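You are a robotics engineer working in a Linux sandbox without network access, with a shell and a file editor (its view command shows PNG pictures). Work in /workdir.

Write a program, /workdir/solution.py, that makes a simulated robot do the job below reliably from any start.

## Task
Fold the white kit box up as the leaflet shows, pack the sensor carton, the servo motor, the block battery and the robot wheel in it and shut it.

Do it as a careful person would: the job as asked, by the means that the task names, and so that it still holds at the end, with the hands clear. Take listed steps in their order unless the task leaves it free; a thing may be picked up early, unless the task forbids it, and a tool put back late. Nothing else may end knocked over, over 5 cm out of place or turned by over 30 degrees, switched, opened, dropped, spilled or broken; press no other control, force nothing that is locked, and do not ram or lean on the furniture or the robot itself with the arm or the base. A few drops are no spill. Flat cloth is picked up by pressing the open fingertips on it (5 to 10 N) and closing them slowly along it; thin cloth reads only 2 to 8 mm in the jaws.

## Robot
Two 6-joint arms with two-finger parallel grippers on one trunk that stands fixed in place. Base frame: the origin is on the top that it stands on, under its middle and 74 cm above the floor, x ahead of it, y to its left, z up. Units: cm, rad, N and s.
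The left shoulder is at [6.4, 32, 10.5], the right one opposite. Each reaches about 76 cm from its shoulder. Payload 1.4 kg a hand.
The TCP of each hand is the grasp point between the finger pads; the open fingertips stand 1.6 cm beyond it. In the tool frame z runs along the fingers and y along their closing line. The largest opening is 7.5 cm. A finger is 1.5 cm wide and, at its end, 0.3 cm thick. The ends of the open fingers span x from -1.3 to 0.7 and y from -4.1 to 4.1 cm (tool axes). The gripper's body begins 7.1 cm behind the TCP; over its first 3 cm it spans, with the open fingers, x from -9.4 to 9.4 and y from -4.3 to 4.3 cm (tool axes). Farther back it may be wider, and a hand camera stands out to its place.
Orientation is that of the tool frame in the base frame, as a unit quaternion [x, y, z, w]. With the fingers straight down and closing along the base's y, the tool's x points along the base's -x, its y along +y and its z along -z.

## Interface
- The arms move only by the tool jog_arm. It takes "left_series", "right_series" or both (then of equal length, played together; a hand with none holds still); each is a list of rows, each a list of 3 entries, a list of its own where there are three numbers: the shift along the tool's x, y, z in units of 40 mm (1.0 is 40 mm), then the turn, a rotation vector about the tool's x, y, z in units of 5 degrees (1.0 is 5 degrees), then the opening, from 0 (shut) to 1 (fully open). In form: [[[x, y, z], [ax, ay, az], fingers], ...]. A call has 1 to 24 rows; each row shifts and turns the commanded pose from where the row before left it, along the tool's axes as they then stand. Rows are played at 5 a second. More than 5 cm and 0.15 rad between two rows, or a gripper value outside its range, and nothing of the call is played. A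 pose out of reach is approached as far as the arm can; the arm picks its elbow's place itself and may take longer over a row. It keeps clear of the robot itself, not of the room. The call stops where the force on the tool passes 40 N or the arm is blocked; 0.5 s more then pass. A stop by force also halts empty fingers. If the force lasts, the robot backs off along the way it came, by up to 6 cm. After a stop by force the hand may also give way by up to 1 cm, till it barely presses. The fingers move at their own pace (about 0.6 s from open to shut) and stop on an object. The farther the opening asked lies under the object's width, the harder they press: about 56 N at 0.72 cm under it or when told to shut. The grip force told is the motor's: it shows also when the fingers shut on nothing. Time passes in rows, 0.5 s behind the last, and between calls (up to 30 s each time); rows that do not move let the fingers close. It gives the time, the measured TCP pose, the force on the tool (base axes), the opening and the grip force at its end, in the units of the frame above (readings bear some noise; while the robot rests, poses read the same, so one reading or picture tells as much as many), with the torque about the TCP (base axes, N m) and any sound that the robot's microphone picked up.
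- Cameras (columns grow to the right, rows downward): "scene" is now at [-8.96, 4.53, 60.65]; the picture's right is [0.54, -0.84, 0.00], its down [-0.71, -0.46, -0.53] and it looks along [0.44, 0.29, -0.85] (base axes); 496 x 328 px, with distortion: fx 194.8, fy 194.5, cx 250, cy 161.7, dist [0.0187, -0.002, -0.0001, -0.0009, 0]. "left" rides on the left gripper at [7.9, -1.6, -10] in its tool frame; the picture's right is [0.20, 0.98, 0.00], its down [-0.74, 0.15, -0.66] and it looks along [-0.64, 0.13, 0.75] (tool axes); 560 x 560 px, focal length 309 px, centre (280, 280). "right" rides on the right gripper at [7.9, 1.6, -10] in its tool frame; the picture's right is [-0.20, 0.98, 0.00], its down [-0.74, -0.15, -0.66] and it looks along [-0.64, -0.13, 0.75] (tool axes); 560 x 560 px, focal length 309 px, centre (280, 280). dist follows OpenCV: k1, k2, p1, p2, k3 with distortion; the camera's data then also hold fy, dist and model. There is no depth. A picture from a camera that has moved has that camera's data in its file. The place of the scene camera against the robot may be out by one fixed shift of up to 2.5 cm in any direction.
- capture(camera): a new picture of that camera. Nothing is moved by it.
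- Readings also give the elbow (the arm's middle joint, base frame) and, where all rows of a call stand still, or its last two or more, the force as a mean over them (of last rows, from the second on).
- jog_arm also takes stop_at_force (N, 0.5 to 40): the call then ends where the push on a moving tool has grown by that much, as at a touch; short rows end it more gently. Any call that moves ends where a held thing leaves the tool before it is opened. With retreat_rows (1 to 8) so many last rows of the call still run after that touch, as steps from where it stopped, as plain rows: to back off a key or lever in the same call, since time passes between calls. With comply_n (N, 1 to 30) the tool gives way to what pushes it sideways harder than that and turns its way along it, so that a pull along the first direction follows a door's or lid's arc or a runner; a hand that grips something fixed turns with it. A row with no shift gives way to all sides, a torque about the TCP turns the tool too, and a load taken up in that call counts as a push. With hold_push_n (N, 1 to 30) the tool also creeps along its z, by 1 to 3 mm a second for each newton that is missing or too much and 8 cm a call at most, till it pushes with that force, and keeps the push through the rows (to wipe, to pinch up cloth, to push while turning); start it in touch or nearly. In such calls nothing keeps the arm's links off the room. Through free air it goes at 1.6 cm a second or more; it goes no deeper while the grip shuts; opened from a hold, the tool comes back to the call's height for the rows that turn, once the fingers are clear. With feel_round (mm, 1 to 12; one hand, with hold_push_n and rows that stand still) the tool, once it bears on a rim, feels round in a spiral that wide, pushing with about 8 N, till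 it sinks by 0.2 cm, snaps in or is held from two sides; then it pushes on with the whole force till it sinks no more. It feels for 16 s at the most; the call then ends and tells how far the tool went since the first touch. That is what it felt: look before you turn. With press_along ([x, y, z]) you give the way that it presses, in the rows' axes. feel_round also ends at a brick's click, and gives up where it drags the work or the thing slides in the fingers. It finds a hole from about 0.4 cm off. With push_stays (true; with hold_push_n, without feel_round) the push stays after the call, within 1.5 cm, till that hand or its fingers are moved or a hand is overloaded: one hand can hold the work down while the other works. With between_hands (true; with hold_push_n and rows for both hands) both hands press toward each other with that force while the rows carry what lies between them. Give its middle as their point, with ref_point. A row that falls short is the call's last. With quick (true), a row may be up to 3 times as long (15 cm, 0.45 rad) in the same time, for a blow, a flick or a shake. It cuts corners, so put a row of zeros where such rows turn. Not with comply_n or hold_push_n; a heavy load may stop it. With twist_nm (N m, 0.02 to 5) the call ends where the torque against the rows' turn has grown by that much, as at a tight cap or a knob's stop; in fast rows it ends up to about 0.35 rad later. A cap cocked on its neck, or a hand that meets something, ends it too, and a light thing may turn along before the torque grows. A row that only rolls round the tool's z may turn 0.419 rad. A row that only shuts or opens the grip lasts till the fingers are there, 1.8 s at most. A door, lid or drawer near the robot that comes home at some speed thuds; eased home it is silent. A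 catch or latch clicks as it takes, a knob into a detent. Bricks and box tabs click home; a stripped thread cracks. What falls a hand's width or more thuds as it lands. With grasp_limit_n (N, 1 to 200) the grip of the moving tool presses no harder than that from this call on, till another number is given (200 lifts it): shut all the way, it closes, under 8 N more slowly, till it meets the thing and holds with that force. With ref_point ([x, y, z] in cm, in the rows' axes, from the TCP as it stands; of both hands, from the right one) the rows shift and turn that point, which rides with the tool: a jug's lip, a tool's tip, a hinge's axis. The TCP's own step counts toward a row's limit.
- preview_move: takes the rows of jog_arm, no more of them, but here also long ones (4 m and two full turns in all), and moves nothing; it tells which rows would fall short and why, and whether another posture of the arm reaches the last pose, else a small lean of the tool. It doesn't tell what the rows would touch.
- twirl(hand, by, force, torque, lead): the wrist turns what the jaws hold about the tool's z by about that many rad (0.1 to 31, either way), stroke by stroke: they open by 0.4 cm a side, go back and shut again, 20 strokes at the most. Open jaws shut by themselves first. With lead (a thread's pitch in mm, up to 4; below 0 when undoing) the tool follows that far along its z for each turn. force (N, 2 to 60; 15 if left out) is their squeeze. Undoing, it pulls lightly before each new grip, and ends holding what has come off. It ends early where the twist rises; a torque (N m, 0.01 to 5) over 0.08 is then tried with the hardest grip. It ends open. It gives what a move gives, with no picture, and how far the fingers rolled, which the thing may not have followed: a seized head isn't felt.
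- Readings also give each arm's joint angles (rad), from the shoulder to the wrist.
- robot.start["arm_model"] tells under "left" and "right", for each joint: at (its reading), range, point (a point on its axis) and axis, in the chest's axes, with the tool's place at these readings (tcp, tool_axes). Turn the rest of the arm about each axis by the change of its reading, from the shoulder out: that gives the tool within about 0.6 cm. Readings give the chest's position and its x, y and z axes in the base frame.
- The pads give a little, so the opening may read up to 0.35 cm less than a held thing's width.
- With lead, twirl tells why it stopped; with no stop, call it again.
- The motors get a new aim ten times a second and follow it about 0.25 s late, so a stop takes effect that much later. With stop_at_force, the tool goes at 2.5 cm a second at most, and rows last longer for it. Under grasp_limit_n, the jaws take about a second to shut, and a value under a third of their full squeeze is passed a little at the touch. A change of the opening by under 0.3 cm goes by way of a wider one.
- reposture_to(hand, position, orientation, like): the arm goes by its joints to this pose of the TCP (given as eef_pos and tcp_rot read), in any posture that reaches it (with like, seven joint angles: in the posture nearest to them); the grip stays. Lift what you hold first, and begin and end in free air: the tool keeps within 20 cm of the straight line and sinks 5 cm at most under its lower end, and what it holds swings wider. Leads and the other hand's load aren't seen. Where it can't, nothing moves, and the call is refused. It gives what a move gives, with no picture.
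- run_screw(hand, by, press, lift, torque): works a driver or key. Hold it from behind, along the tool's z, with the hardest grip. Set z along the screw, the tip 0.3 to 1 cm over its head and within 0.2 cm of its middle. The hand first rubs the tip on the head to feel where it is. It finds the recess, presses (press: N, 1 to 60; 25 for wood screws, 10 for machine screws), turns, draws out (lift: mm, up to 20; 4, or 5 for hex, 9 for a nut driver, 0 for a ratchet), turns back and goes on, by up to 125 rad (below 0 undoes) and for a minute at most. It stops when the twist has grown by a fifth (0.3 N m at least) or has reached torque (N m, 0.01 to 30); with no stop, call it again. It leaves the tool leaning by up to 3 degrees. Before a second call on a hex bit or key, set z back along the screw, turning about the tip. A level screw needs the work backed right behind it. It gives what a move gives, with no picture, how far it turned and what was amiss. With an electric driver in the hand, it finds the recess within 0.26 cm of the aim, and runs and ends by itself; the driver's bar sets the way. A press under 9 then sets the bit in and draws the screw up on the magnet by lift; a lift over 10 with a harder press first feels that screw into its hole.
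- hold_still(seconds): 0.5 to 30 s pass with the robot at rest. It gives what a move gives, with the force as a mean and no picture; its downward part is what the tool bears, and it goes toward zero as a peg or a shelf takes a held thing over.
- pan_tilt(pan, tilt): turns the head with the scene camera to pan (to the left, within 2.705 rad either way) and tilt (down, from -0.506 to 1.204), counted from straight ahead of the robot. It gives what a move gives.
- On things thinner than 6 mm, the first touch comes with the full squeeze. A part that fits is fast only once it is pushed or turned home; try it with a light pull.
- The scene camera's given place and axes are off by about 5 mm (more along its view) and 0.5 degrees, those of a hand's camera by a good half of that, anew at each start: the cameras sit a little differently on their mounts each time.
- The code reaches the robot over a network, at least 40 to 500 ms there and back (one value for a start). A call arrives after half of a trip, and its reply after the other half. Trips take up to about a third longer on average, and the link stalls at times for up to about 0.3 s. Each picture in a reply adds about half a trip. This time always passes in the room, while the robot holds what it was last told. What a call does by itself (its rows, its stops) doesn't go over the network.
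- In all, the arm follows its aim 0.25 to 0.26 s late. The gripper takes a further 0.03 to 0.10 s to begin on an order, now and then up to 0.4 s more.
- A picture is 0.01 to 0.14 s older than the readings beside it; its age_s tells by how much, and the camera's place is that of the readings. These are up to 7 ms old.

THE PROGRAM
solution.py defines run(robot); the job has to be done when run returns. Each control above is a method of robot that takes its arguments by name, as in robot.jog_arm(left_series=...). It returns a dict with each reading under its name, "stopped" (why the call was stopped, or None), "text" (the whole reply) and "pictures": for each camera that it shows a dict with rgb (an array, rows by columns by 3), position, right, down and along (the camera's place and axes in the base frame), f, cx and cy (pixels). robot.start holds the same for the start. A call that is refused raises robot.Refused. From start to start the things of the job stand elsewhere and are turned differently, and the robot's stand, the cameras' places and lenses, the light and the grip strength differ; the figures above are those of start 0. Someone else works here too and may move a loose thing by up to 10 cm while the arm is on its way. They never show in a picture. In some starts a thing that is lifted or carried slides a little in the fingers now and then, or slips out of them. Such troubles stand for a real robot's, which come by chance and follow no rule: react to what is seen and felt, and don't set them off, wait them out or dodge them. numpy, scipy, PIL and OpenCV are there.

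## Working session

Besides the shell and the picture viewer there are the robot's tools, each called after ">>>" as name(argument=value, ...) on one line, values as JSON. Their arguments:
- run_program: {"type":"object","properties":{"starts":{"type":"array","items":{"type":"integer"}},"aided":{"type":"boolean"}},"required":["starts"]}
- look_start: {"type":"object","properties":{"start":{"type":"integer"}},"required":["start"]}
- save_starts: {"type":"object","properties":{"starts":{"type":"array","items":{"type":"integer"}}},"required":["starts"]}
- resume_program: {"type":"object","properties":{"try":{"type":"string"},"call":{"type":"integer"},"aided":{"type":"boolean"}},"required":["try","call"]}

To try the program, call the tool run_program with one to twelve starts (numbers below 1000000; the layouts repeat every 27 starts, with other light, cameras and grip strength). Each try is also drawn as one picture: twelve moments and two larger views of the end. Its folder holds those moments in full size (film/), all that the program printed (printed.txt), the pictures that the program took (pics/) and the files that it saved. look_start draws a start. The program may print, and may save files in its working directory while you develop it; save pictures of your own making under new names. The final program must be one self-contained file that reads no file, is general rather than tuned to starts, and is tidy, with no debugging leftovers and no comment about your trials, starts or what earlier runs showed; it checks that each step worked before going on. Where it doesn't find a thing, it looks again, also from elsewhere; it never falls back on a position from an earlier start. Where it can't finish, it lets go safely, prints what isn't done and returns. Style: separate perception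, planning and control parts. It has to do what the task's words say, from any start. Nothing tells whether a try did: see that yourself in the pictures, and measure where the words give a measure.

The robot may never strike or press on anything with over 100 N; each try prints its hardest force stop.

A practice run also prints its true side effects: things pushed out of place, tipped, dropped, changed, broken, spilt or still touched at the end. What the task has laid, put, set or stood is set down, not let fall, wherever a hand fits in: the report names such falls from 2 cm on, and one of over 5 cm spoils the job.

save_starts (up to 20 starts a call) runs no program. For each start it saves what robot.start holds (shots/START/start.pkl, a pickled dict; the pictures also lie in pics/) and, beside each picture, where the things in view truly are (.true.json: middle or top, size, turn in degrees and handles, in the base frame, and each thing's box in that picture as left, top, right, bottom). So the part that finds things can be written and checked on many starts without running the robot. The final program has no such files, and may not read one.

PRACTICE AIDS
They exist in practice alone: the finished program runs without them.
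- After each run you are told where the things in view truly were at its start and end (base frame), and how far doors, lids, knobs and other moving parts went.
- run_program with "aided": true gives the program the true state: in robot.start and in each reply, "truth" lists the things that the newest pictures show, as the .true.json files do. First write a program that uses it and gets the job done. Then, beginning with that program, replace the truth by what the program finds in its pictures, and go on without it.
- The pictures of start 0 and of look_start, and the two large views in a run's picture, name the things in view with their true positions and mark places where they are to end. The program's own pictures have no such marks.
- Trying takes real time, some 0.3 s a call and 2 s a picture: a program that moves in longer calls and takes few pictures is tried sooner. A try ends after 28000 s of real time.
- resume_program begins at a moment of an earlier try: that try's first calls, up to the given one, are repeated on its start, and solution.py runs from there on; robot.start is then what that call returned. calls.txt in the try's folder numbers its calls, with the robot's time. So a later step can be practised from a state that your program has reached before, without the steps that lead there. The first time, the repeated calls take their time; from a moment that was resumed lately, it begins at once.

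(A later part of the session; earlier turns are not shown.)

```bash
cd /workdir; wc src/*.py dev/harness.py; cat src/a_geometry.py
```

```text
   234   1467  10148 src/a_geometry.py
   463   3255  25632 src/b_track.py
   234   1676  13026 src/b_zscene.py
   221   1486  12072 src/c_plan.py
   555   4179  30565 src/c_shapes.py
   268   2060  17672 src/c_zplanner.py
   143    867   7945 src/d_control.py
   675   3084  31929 src/e_job.py
     4      3     45 src/f_run.py
    97    926   7392 dev/harness.py
  2894  19003 156426 total
"""Folds the kit box, packs the four parts into it and shuts it.

Lengths are in cm, angles of hinges in degrees, other angles in rad. The box frame has u toward the
front wall, v to the left of that and z up, with its origin on the table under the middle of the bottom.
"""
import collections
import contextlib
import copy
import functools
import itertools
import re

import cv2
import numpy as np
from scipy.ndimage import map_coordinates
from scipy.sparse import coo_matrix
from scipy.sparse.csgraph import dijkstra
from scipy.spatial import ConvexHull
from scipy.spatial.transform import Rotation

# ======================================================================================================
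# Models: the arms, the hands and the box
# ======================================================================================================

HANDS = ('left', 'right')
SIDE = {'left': 1, 'right': -1}
OTHER = {'left': 'right', 'right': 'left'}
X, Y, Z = np.eye(3)


def unit(v):
    v = np.asarray(v, float)
    return v / (np.linalg.norm(v, axis=-1, keepdims=True) + 1e-12)


def level(degrees):
    return np.array([np.cos(np.radians(degrees)), np.sin(np.radians(degrees)), 0])


def skew(v):
    return np.array([[0, -v[2], v[1]], [v[2], 0, -v[0]], [-v[1], v[0], 0]])


def turn(axis, angle):
    """Rotation matrices about a unit axis, for one angle or an array of them."""
    k, a = skew(axis), np.asarray(angle, float)[..., None, None]
    return np.eye(3) + np.sin(a) * k + (1 - np.cos(a)) * (k @ k)


def from_rotvec(w):
    return cv2.Rodrigues(np.array(w, float))[0]


def to_rotvec(R):
    return Rotation.from_matrix(R).as_rotvec()


def frame(fingers, closing):
    """The tool's axes for these directions of the fingers and of their closing line."""
    z = unit(fingers)
    y = unit(np.asarray(closing, float) - z * (z @ closing))
    return np.array([skew(y) @ z, y, z]).T


JOINT_MIN = np.array([-2.583, -1.536, 0.035, -1.536, 0.035, -2.059])
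JOINT_MAX = np.array([3.019, 2.059, 3.054, 1.536, 3.107, 2.059])
JOINT_STIFFNESS = np.array([80, 80, 80, 10.5, 10.5, 10.5])
JOINT_LAG = np.radians([0.28, 0.55, 0.5, 0.52, 0.52, 0.4])
PARKED = np.array([-0.1, -0.1, 1.6, 1.2, 1.57, 0])
UPPER_ARM, FOREARM, WRIST = 26.4, np.array([24.5, 0, 6.0]), 7.4
WRIST_TO_TCP = np.array([4.4, 0, 16.63])
FLANGE = turn(Y, np.pi / 2)
MAST = np.linspace((0, 0, 0), (-16, 0, 52), 30), np.r_[4.5, 4.5, [2.0] * 28]  # centres and radii of balls
FULL_OPENING = 7.5
JAW_STEP = 0.33  # the least change of the opening that the jaws make directly
TIP_Z = 1.6
CAMERA_PLACE = {hand: np.array([7.9, -1.6 * s, -10]) for hand, s in SIDE.items()}
CAMERA_AXES = {hand: Rotation.from_matrix(np.array([[0.2 * s, 0.98, 0], [-0.74, 0.15 * s, -0.66], [-0.64, 0.13 * s, 0.75]]).T).as_matrix()
               for hand, s in SIDE.items()}


def shoulder(hand):
    return np.array([6.0, 30.0 * SIDE[hand], 10.5])


def arm_chain(hand, q):
    """Points on the six joint axes, these axes, and the TCP's position and axes."""
    s, q = -SIDE[hand], np.moveaxis(np.asarray(q, float), -1, 0)
    base = turn(Z, s * q[0])
    upper = base @ turn(Y, q[1])
    fore = upper @ turn(Y, q[2] - np.pi / 2)
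    link = fore @ turn(Y, q[3])
    wrist = link @ turn(Z, -s * (q[4] - np.pi / 2))
    R = wrist @ turn(X, s * q[5]) @ FLANGE
    points = [shoulder(hand) + 0 * base[..., 0], shoulder(hand) + 2 * base[..., 0]]
    points.append(points[-1] + UPPER_ARM * upper[..., 2])
    points.append(points[-1] + fore @ FOREARM)
    points += [points[-1] + WRIST * link[..., 0]] * 2
    axes = [s * base[..., 2], base[..., 1], base[..., 1], base[..., 1], -s * link[..., 2], s * wrist[..., 0]]
    return points, axes, points[-1] + R @ WRIST_TO_TCP, R


def forward(hand, q):
    return arm_chain(hand, q)[2:]


def inverse(hand, p, R):
    """Joint angles for TCP poses, and their margin to the nearest limit (negative: out of reach)."""
    s = -SIDE[hand]
    w = p - R @ WRIST_TO_TCP - shoulder(hand)
    azimuth = np.arctan2(w[..., 1], w[..., 0])
    M = turn(Z, -azimuth) @ R @ FLANGE.T
    yaw = np.arcsin(np.clip(M[..., 1, 0], -1, 1))
    pitch = (np.arctan2(-M[..., 2, 0], M[..., 0, 0]) + np.pi / 2) % (2 * np.pi) - np.pi / 2
    N = turn(Z, -yaw) @ turn(Y, -pitch) @ M
    out = np.hypot(w[..., 0], w[..., 1]) - 2 - WRIST * np.cos(pitch)
    up = w[..., 2] + WRIST * np.sin(pitch)
    span, fore = np.hypot(out, up), np.linalg.norm(FOREARM)
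    bend = np.arccos(np.clip((span ** 2 - UPPER_ARM ** 2 - fore ** 2) / (2 * UPPER_ARM * fore), -1, 1))
    lift = np.arctan2(out, up) - np.arctan2(fore * np.sin(bend), UPPER_ARM + fore * np.cos(bend))
    elbow = bend + np.arctan2(FOREARM[2], FOREARM[0])
    q = np.stack([s * azimuth, lift, elbow, pitch - lift - elbow + np.pi / 2, np.pi / 2 - s * yaw,
                  s * np.arctan2(N[..., 2, 1], N[..., 1, 1])], -1)
    margin = np.minimum(np.minimum(q - JOINT_MIN, JOINT_MAX - q).min(-1), (UPPER_ARM + fore - span) / 8)
    return q, margin


def jacobian(hand, q, at):
    """Motion (rows: shift, turn) of the tool at the place `at` for each joint (columns)."""
    points, axes, _, _ = arm_chain(hand, q)
    return np.array([np.r_[np.cross(a, at - p), a] for p, a in zip(points, axes)]).T


def within_limits(hand, q):
    """Joint angles inside their ranges that keep the fingertips where these angles have them."""
    low, high = JOINT_MIN + 0.02, JOINT_MAX - 0.02
    if ((q >= low) & (q <= high)).all():
        return q
    p, R = forward(hand, q)
    target = p + R @ fingertip(0, 0)
    for _ in range(6):
        q = np.clip(q, low, high)
        p, R = forward(hand, q)
        J = jacobian(hand, q, target)[:3] * ((q > low) & (q < high))
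        q = q + J.T @ np.linalg.solve(J @ J.T + 4 * np.eye(3), target - p - R @ fingertip(0, 0))
    return np.clip(q, low, high)


def fingertip(finger, opening):
    """The end of a finger (+1 or -1; 0 for the point between them) in the tool frame."""
    return np.array([0.1, finger * opening / 2, TIP_Z])


# Cross-sections of a finger from its tip back: z, x of the back edge, and its thickness.
FINGER_SECTIONS = ((1.6, -0.5, 0.22), (-1.45, -3.8, 0.62), (-3.3, -6.3, 1.45), (-4.4, -9.2, 1.9), (-7.1, -9.4, 2.7))
FINGER_FRONT = 0.7


class Panel:
    """A rigid piece of the blank: its outline lying flat, its hinge and the edges that are cut."""

    def __init__(self, parent, pivot, axis, outline, cuts):
        self.parent, self.outline = parent, np.array(outline, float)
        self.pivot, self.axis = np.array([*pivot, CARD / 2]), np.array([*axis, 0.0])
        ends = np.roll(self.outline, -1, 0)
        normals = unit((ends - self.outline) @ [[0, -1], [1, 0]])
        self.normals = normals * np.sign(((self.outline - self.outline.mean(0)) * normals).sum(1))[:, None]
        self.cuts = [(self.outline[i], ends[i], self.normals[i]) for i in cuts]


CARD = 0.3
HALF_WIDTH, HALF_LENGTH, WALL = 8.15, 6.66, 4.69


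def blank_panels():
    def both(half):
        return half + [(u, -v) for u, v in half[::-1]]

    panels = {
        'bottom': Panel(None, (0, 0), (0, 0), both([(6.66, 8.15), (-6.66, 8.15)]), ()),
        'front wall': Panel('bottom', (6.66, 0), (0, -1), both([(11.35, 8.27), (7.2, 8.27), (6.66, 8.15)]), (0, 4)),
        'wall top': Panel('front wall', (11.35, 0), (0, -1), both([(12.03, 7.85), (11.35, 7.88)]), ()),
        'inner wall': Panel('wall top', (12.03, 0), (0, -1), both([(16.4, 7.55), (12.03, 7.85)]), (0, 2)),
        'back wall': Panel('bottom', (-6.66, 0), (0, 1), both([(-6.66, 8.14), (-11.38, 8.14)]), (0, 2)),
        'lid': Panel('back wall', (-11.38, 0), (0, 1), both([(-11.38, 7.72), (-23.63, 7.72)]), ()),
        'flap': Panel('lid', (-23.63, 0), (0, 1), both([(-23.63, 7.17), (-27.48, 6.08)]), (0, 1, 2)),
    }
    panels['inner wall'].cuts.append((np.array([16.4, -2.75]), np.array([16.4, 2.75]), X[:2]))
    for s in (1, -1):
        m = np.array([1, s])
        panels['side', s] = Panel('bottom', m * (0, 8.15), (s, 0),
                                  m * [(6.33, 8.15), (6.33, 12.84), (-6.33, 12.84), (-6.33, 8.15)], (1,))
        panels['front ear', s] = Panel(('side', s), m * (6.33, 10), (0, -1), m * [
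            (6.33, 8.47), (12.24, 8.47), (12.24, 11.62), (10.25, 12.64), (6.33, 12.64)], range(4))
        panels['back ear', s] = Panel(('side', s), m * (-6.33, 10), (0, 1), m * [
            (-6.33, 8.48), (-11.78, 8.48), (-11.78, 11.62), (-9.78, 12.65), (-6.33, 12.65)], range(4))
        panels['wing', s] = Panel('lid', m * (-17, 7.72), (s, 0), m * [
            (-12.1, 7.72), (-12.2, 8.45), (-12.75, 9.25), (-13.6, 10.0), (-14.8, 10.8), (-16.35, 11.55),
            (-21.45, 11.53), (-22.85, 7.72)], range(7))
        panels['inner wall'].cuts.append((m * (16.72, 2.9), m * (16.72, 6.05), X[:2]))
        panels['bottom'].cuts += [(m * (5.76, 2.58), m * (5.76, 6.32), X[:2]), (m * (6.24, 2.58), m * (6.24, 6.32), -X[:2])]
    return panels


PANELS = blank_panels()
HINGES = [name for name in PANELS if name != 'bottom']
WALLS = ('side', 1), ('side', -1)
FRONT_PARTS = 'front wall', 'wall top', 'inner wall'
FRONT_EARS, BACK_EARS = ((('front ear', 1), ('front ear', -1)), (('back ear', 1), ('back ear', -1)))
LID_EDGES = ('wing', 1), ('wing', -1), 'flap'
LID_PARTS = 'back wall', 'lid', *LID_EDGES

# The parts to pack: their length, width and height, and their place in the box. The wheel is round.
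PARTS = {'sensor carton': ((5.4, 3.6, 1.8), (2.0, -3.2)), 'servo motor': ((5.4, 4.1, 2.0), (-2.8, -3.2)),
         'block battery': ((4.6, 2.6, 1.7), (2.3, 3.2)), 'robot wheel': ((4.8, 4.8, 1.8), (-2.5, 3.2))}


@functools.lru_cache(maxsize=4096)
def bent(name, angle):
    panel = PANELS[name]
    R = turn(panel.axis, np.radians(angle))
    return R, panel.pivot - R @ panel.pivot


def placement(name, angles):
    """The rotation and the shift that take a panel from the flat blank to its place in the box frame."""
    if name == 'bottom':
        return np.eye(3), np.zeros(3)
    (R, t), (S, u) = placement(PANELS[name].parent, angles), bent(name, float(angles.get(name, 0)))
    return R @ S, t + R @ u


def fold(angles):
    return {name: placement(name, angles) for name in PANELS}
```

```bash
cd /workdir; cat src/c_plan.py
```

```text
# ======================================================================================================
# Planning
# ======================================================================================================

class Stop:
    """One stop of a hand's path: a point of the tool, its place, the tool's axes and the opening.

    With a force, the arm is aimed so far beyond the place that the point presses with that force.
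    """

    def __init__(self, place, axes, opening, point=None, force=(0, 0, 0)):
        self.place, self.axes, self.opening = np.array(place, float), axes, opening
        self.point = fingertip(0, 0) if point is None else point
        self.force = np.array(force, float)

    @property
    def tcp(self):
        return self.place - self.axes @ self.point

    def but(self, **changes):
        return Stop(**{**vars(self), **changes})

    def shifted(self, by):
        return self.but(place=self.place + by)

    def backed(self, by):
        return self.but(place=self.place - by * self.axes[:, 2], force=np.zeros(3))

    def seen_from(self, origin, heading):
        return self.but(place=origin + heading @ self.place, axes=heading @ self.axes, force=heading @ self.force)


def between(a, b, step=1.0, twist=0.1):
    """Stops along the straight way from a to b, without a."""
    start, w = a.tcp + a.axes @ b.point, to_rotvec(b.axes @ a.axes.T)
    n = int(np.ceil(max(np.linalg.norm(b.place - start) / step, np.linalg.norm(w) / twist,
                        abs(b.opening - a.opening) / 2.5, np.linalg.norm(b.force - a.force) / 5, 1)))
    return [Stop(start + t * (b.place - start), from_rotvec(t * w) @ a.axes, a.opening + t * (b.opening - a.opening),
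                 b.point, a.force + t * (b.force - a.force)) for t in np.arange(1, n + 1) / n]


def through(stops, step=1.0, twist=0.1):
    return [stop for a, b in zip(stops, stops[1:]) for stop in between(a, b, step, twist)]


# Balls that fill a finger (from its inner face), the hand and its camera: x, y, z, radius.
FINGER_BALLS = np.array([(0.1, 0.1, 1.1, 0.5), (0, 0.2, -0.7, 0.6), (-1.8, 0.2, -0.8, 0.6),
                         (-0.2, 0.5, -2.8, 0.9), (-2.4, 0.5, -2.8, 0.9), (-4.6, 0.5, -3.1, 0.9)] +
                        [(x, 1.3, -5.7, 1.5) for x in (-8.1, -5.6, -3.1, -0.6)])
HAND_BALLS = np.array([(x, y, -8.4, 2.0) for x in (-7.5, -4.4, -1.2) for y in (-2.8, 2.8)] +
                      [(-4.4, 0, -11.6, 3.8), (-4.4, 0, -16.6, 3.8), (0.5, 0, -12, 2), (4.2, 0.8, -12, 1.8), (8.3, 1.6, -10.7, 2.4)])
TIP_BALLS, BLADE_BALLS = 6, 12
MAST_RADIUS, FOOT_RADIUS, FOOT_PLATE = 4.5, 7.5, np.array([4, 10.5, 2])


def arm_balls(hand, q, opening):
    """Centres and radii of balls that fill an arm; the fingertips come first."""
    points, axes, p, R = arm_chain(hand, q)
    fingers = np.repeat(FINGER_BALLS, 2, 0)
    balls = np.vstack([fingers, HAND_BALLS * [1, -SIDE[hand], 1, 1]])
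    local = np.broadcast_to(balls[:, :3], (*np.shape(opening), len(balls), 3)).copy()
    local[..., :len(fingers), 1] = (fingers[:, 1] + np.asarray(opening)[..., None] / 2) * np.resize([1, -1], len(fingers))
    links = [points[4] + 7.2 * SIDE[hand] * axes[4], (points[3] + points[4]) / 2]
    links += [points[3] + t * (points[2] - points[3]) for t in np.linspace(0, 1, 6)]
    links += [points[2] + t * (points[1] - points[2]) for t in np.linspace(0.2, 1, 5)]
    centres = np.concatenate([p[..., None, :] + local @ np.swapaxes(R, -1, -2), np.stack(links, -2)], -2)
    return centres, np.r_[balls[:, 3], 3.8, 4.4, 4.4, [3.8] * 4, 6.2, [3.8] * 5]


PARKED_BALLS = {hand: arm_balls(hand, PARKED, FULL_OPENING) for hand in HANDS}
ARMS_APART = 1.3


class Solid:
    """A convex body, given by its faces."""

    def __init__(self, corners):
        self.faces = np.unique(ConvexHull(corners).equations.round(4), axis=0)

    def distance(self, points):
        return functools.reduce(np.maximum, (points @ face[:3] + face[3] for face in self.faces))


def raised_panels(states, names=tuple(PANELS)):
    """The panels that stand off the table in any of these states of the box, each with its placement."""
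    found = {}
    for angles in states:
        for name in names:
            R, t = placement(name, angles)
            corners = PANELS[name].outline @ R[:, :2].T + t
            if corners[:, 2].max() > 0.35:
                found[name, corners.round(1).tobytes()] = PANELS[name], R, t, corners.min(0), corners.max(0)
    return list(found.values())


def card_clearance(centres, radii, panels, enough=3.0):
    """The least room between these panels and each set of balls in the box frame."""
    points, sizes = centres.reshape(-1, 3), np.broadcast_to(radii, centres.shape[:-1]).ravel()
    gaps = np.full(len(points), enough)
    low = np.flatnonzero(points[:, 2] - sizes < max([high[2] for *_, high in panels], default=0) + enough)
    points, sizes = points[low], sizes[low]
    for panel, R, t, lowest, highest in panels:
        near = np.flatnonzero(np.maximum(lowest - points, points - highest).max(1) < sizes + enough)
        local = (points[near] - t) @ R
        beside = (local[:, :2] @ panel.normals.T - (panel.outline * panel.normals).sum(1)).max(1, initial=0)
        gaps[low[near]] = np.minimum(gaps[low[near]], np.hypot(beside, local[:, 2] - CARD / 2) - CARD / 2 - sizes[near])
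    return gaps.reshape(centres.shape[:-1]).min(-1, initial=enough)


def body_clearance(hand, centres, radii):
    """Room toward the mast, the arm's own upper arm and the feet of both arms."""
    own = len(radii) - 11
    hand_balls, upper_arm = (centres[..., :own, :], radii[:own]), (centres[..., -4:, :], np.array([4, 4.5, 5.5, 7]))
    feet = [np.hypot(np.linalg.norm(centres[..., :own, :2] - shoulder(arm)[:2], axis=-1), np.maximum(centres[..., :own, 2] - top, 0)) - size
            for arm, top, size in ((hand, 8, FOOT_RADIUS - 1.5), (OTHER[hand], 12, FOOT_RADIUS))]
    feet += [np.linalg.norm(np.maximum(abs(centres[..., :own, :] - shoulder(hand) * [1, 1, 0]) - FOOT_PLATE, 0), axis=-1) - 0.5]
    return np.min([(np.linalg.norm(centres[..., :2], axis=-1) - MAST_RADIUS - np.minimum(radii, 4.4)).min(-1),
                   mutual_clearance(hand_balls, upper_arm), (np.min(feet, 0) - radii[:own]).min(-1)], 0)


def mutual_clearance(a, b):
    squares = (a[0] ** 2).sum(-1)[..., :, None] + (b[0] ** 2).sum(-1)[..., None, :] - 2 * a[0] @ np.swapaxes(b[0], -1, -2)
    return (np.sqrt(np.maximum(squares, 0)) - a[1][:, None] - b[1]).min((-1, -2))


class Room:
    """What the arms have to keep clear of."""

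    def __init__(self, estimate):
        self.estimate, self.solids, self.walls, self.table_edges = estimate, {}, [], []
        self.rng = np.random.default_rng(0)

    def furnish(self, edges, kinds):
        """Takes in the table's edges and what lies beyond each."""
        self.table_edges, self.walls = edges, [edge - 0.5 * Z for edge, kind in zip(edges, kinds) if kind == 'wall']
        for (a, b, c), kind in zip(edges, kinds):
            if kind == 'bench':
                self.solids['bench', a, b] = Solid(block((80, 300, 12), (-c - 44, 0)) @ turn(Z, np.arctan2(b, a)).T)

    def table_margin(self, points):
        return np.min([points[..., :2] @ edge[:2] + edge[2] for edge in self.table_edges] + [0 * points[..., 0] + 50], 0)

    def card_room(self, points):
        """Room for card at these points toward the things that stand about, and toward the robot's feet."""
        things = [points[..., :2] @ wall[:2] + wall[2] for wall in self.walls] + [solid.distance(points) for solid in self.solids.values()]
        feet = np.min([np.linalg.norm(points[..., :2] - foot[:2], axis=-1) - radius
                       for foot, radius in ((0 * X, 3.8), (shoulder('left'), 5), (shoulder('right'), 5))], 0)
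        return np.min(things + [np.where(points[..., 2] > 1.5, feet - 0.5, 50)], 0), feet

    def fixed_clearance(self, centres, radii):
        """Room toward the table, the walls and the things that stand about."""
        gaps = [centres[..., 2] - CARD] + [centres[..., :2] @ wall[:2] + wall[2] for wall in self.walls]
        return (np.min(gaps + [solid.distance(centres) for solid in self.solids.values()], 0) - radii).min(-1)

    def box_clearance(self, centres, radii, panels):
        return card_clearance((centres - self.estimate.origin) @ self.estimate.heading, radii, panels)

    def clearance(self, hand, q, opening, other, panels):
        balls = arm_balls(hand, q, opening)
        return np.min([self.fixed_clearance(*balls), body_clearance(hand, *balls) + 1, self.box_clearance(*balls, panels),
                       mutual_clearance(balls, other) - 0.5], 0)

    def route(self, hand, start, goal, opening, other, margin=2.0):
        """Joint angles by way of which an arm gets from start to goal through free air, or None."""
        rng, scale = self.rng, np.array([30, 30, 25, 20, 17, 10])
        clearance = functools.partial(self.clearance, hand, opening=opening, other=other, panels=raised_panels([self.estimate.angles]))
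        ends = clearance(np.array([start, goal]))

        def free(a, b):
            q = np.linspace(a, b, int(np.linalg.norm((b - a) * scale) / 1.5) + 2)
            needed = np.minimum(margin, np.min([gap - 0.3 + 0.1 * np.linalg.norm((q - end) * scale, axis=1)
                                                for gap, end in zip(ends, (start, goal))], 0))
            return (clearance(q) >= needed).all()

        if free(start, goal):
            return [goal]
        for count, spread, margin in ((120, 0.3, margin), (400, 0.5, margin), (300, 0.3, np.clip(ends.min() - 0.5, 0.2, 1))):
            q = start + rng.uniform(-0.1, 1.1, (count, 1)) * (goal - start) + rng.normal(0, spread, (count, 6)) - [0, 0.15, 0.15, 0, 0, 0]
            lifted = [inverse(hand, p + way * d, R)[0] for p, R in (forward(hand, start), forward(hand, goal))
                      for way in (Z, -R[:, 2]) for d in (3, 7)]
            drawn_in = [np.r_[base, end[1:] - [back, 0.1, -0.15, 0, 0]] for end in (start, goal) for back in (0.2, 0.5)
                        for base in np.linspace(start[0], goal[0], 4)]
            q = np.clip(np.vstack([lifted, drawn_in, q]), JOINT_MIN + 0.06, JOINT_MAX - 0.06)
            q = np.vstack([start, goal, q[clearance(q) > margin]])
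            lengths = np.linalg.norm((q[:, None] - q) * scale, axis=-1) + 3
            checked = set()
            for _ in range(250):
                cost, before = dijkstra(lengths ** 1.1, indices=0, return_predecessors=True)
                if np.isinf(cost[1]):
                    break
                path = [1]
                while path[-1]:
                    path.append(before[path[-1]])
                for a, b in zip(path, path[1:]):
                    if (a, b) not in checked and not free(q[a], q[b]):
                        lengths[a, b] = lengths[b, a] = 0
                        break
                    checked.add((a, b))
                else:
                    return [q[i] for i in path[-2::-1]]
        return self.explore(start, goal, free)

    def explore(self, start, goal, free):
        """A way out of a tight spot, found by growing a tree of short free moves from both ends; or None."""
        trees = [[start]], [[goal]]
        for k in range(1600):
            tree, other = trees[k % 2], trees[1 - k % 2]
            q = tree[self.rng.integers(len(tree))][-1] + self.rng.normal(0, self.rng.choice([0.08, 0.2, 0.4]), 6)
            q = np.clip(q, JOINT_MIN + 0.06, JOINT_MAX - 0.06)
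            branch, mate = (ways[np.linalg.norm([way[-1] - q for way in ways], axis=1).argmin()] for ways in (tree, other))
            if free(branch[-1], q):
                tree.append(branch + [q])
                if free(q, mate[-1]):
                    rest, way = (tree[-1] + mate[::-1])[::1 - 2 * (k % 2)], []
                    while len(rest) > 1:
                        rest = rest[next((i for i in range(len(rest) - 1, 1, -1) if free(rest[0], rest[i])), 1):]
                        way.append(rest[0])
                    return way
        return None
```

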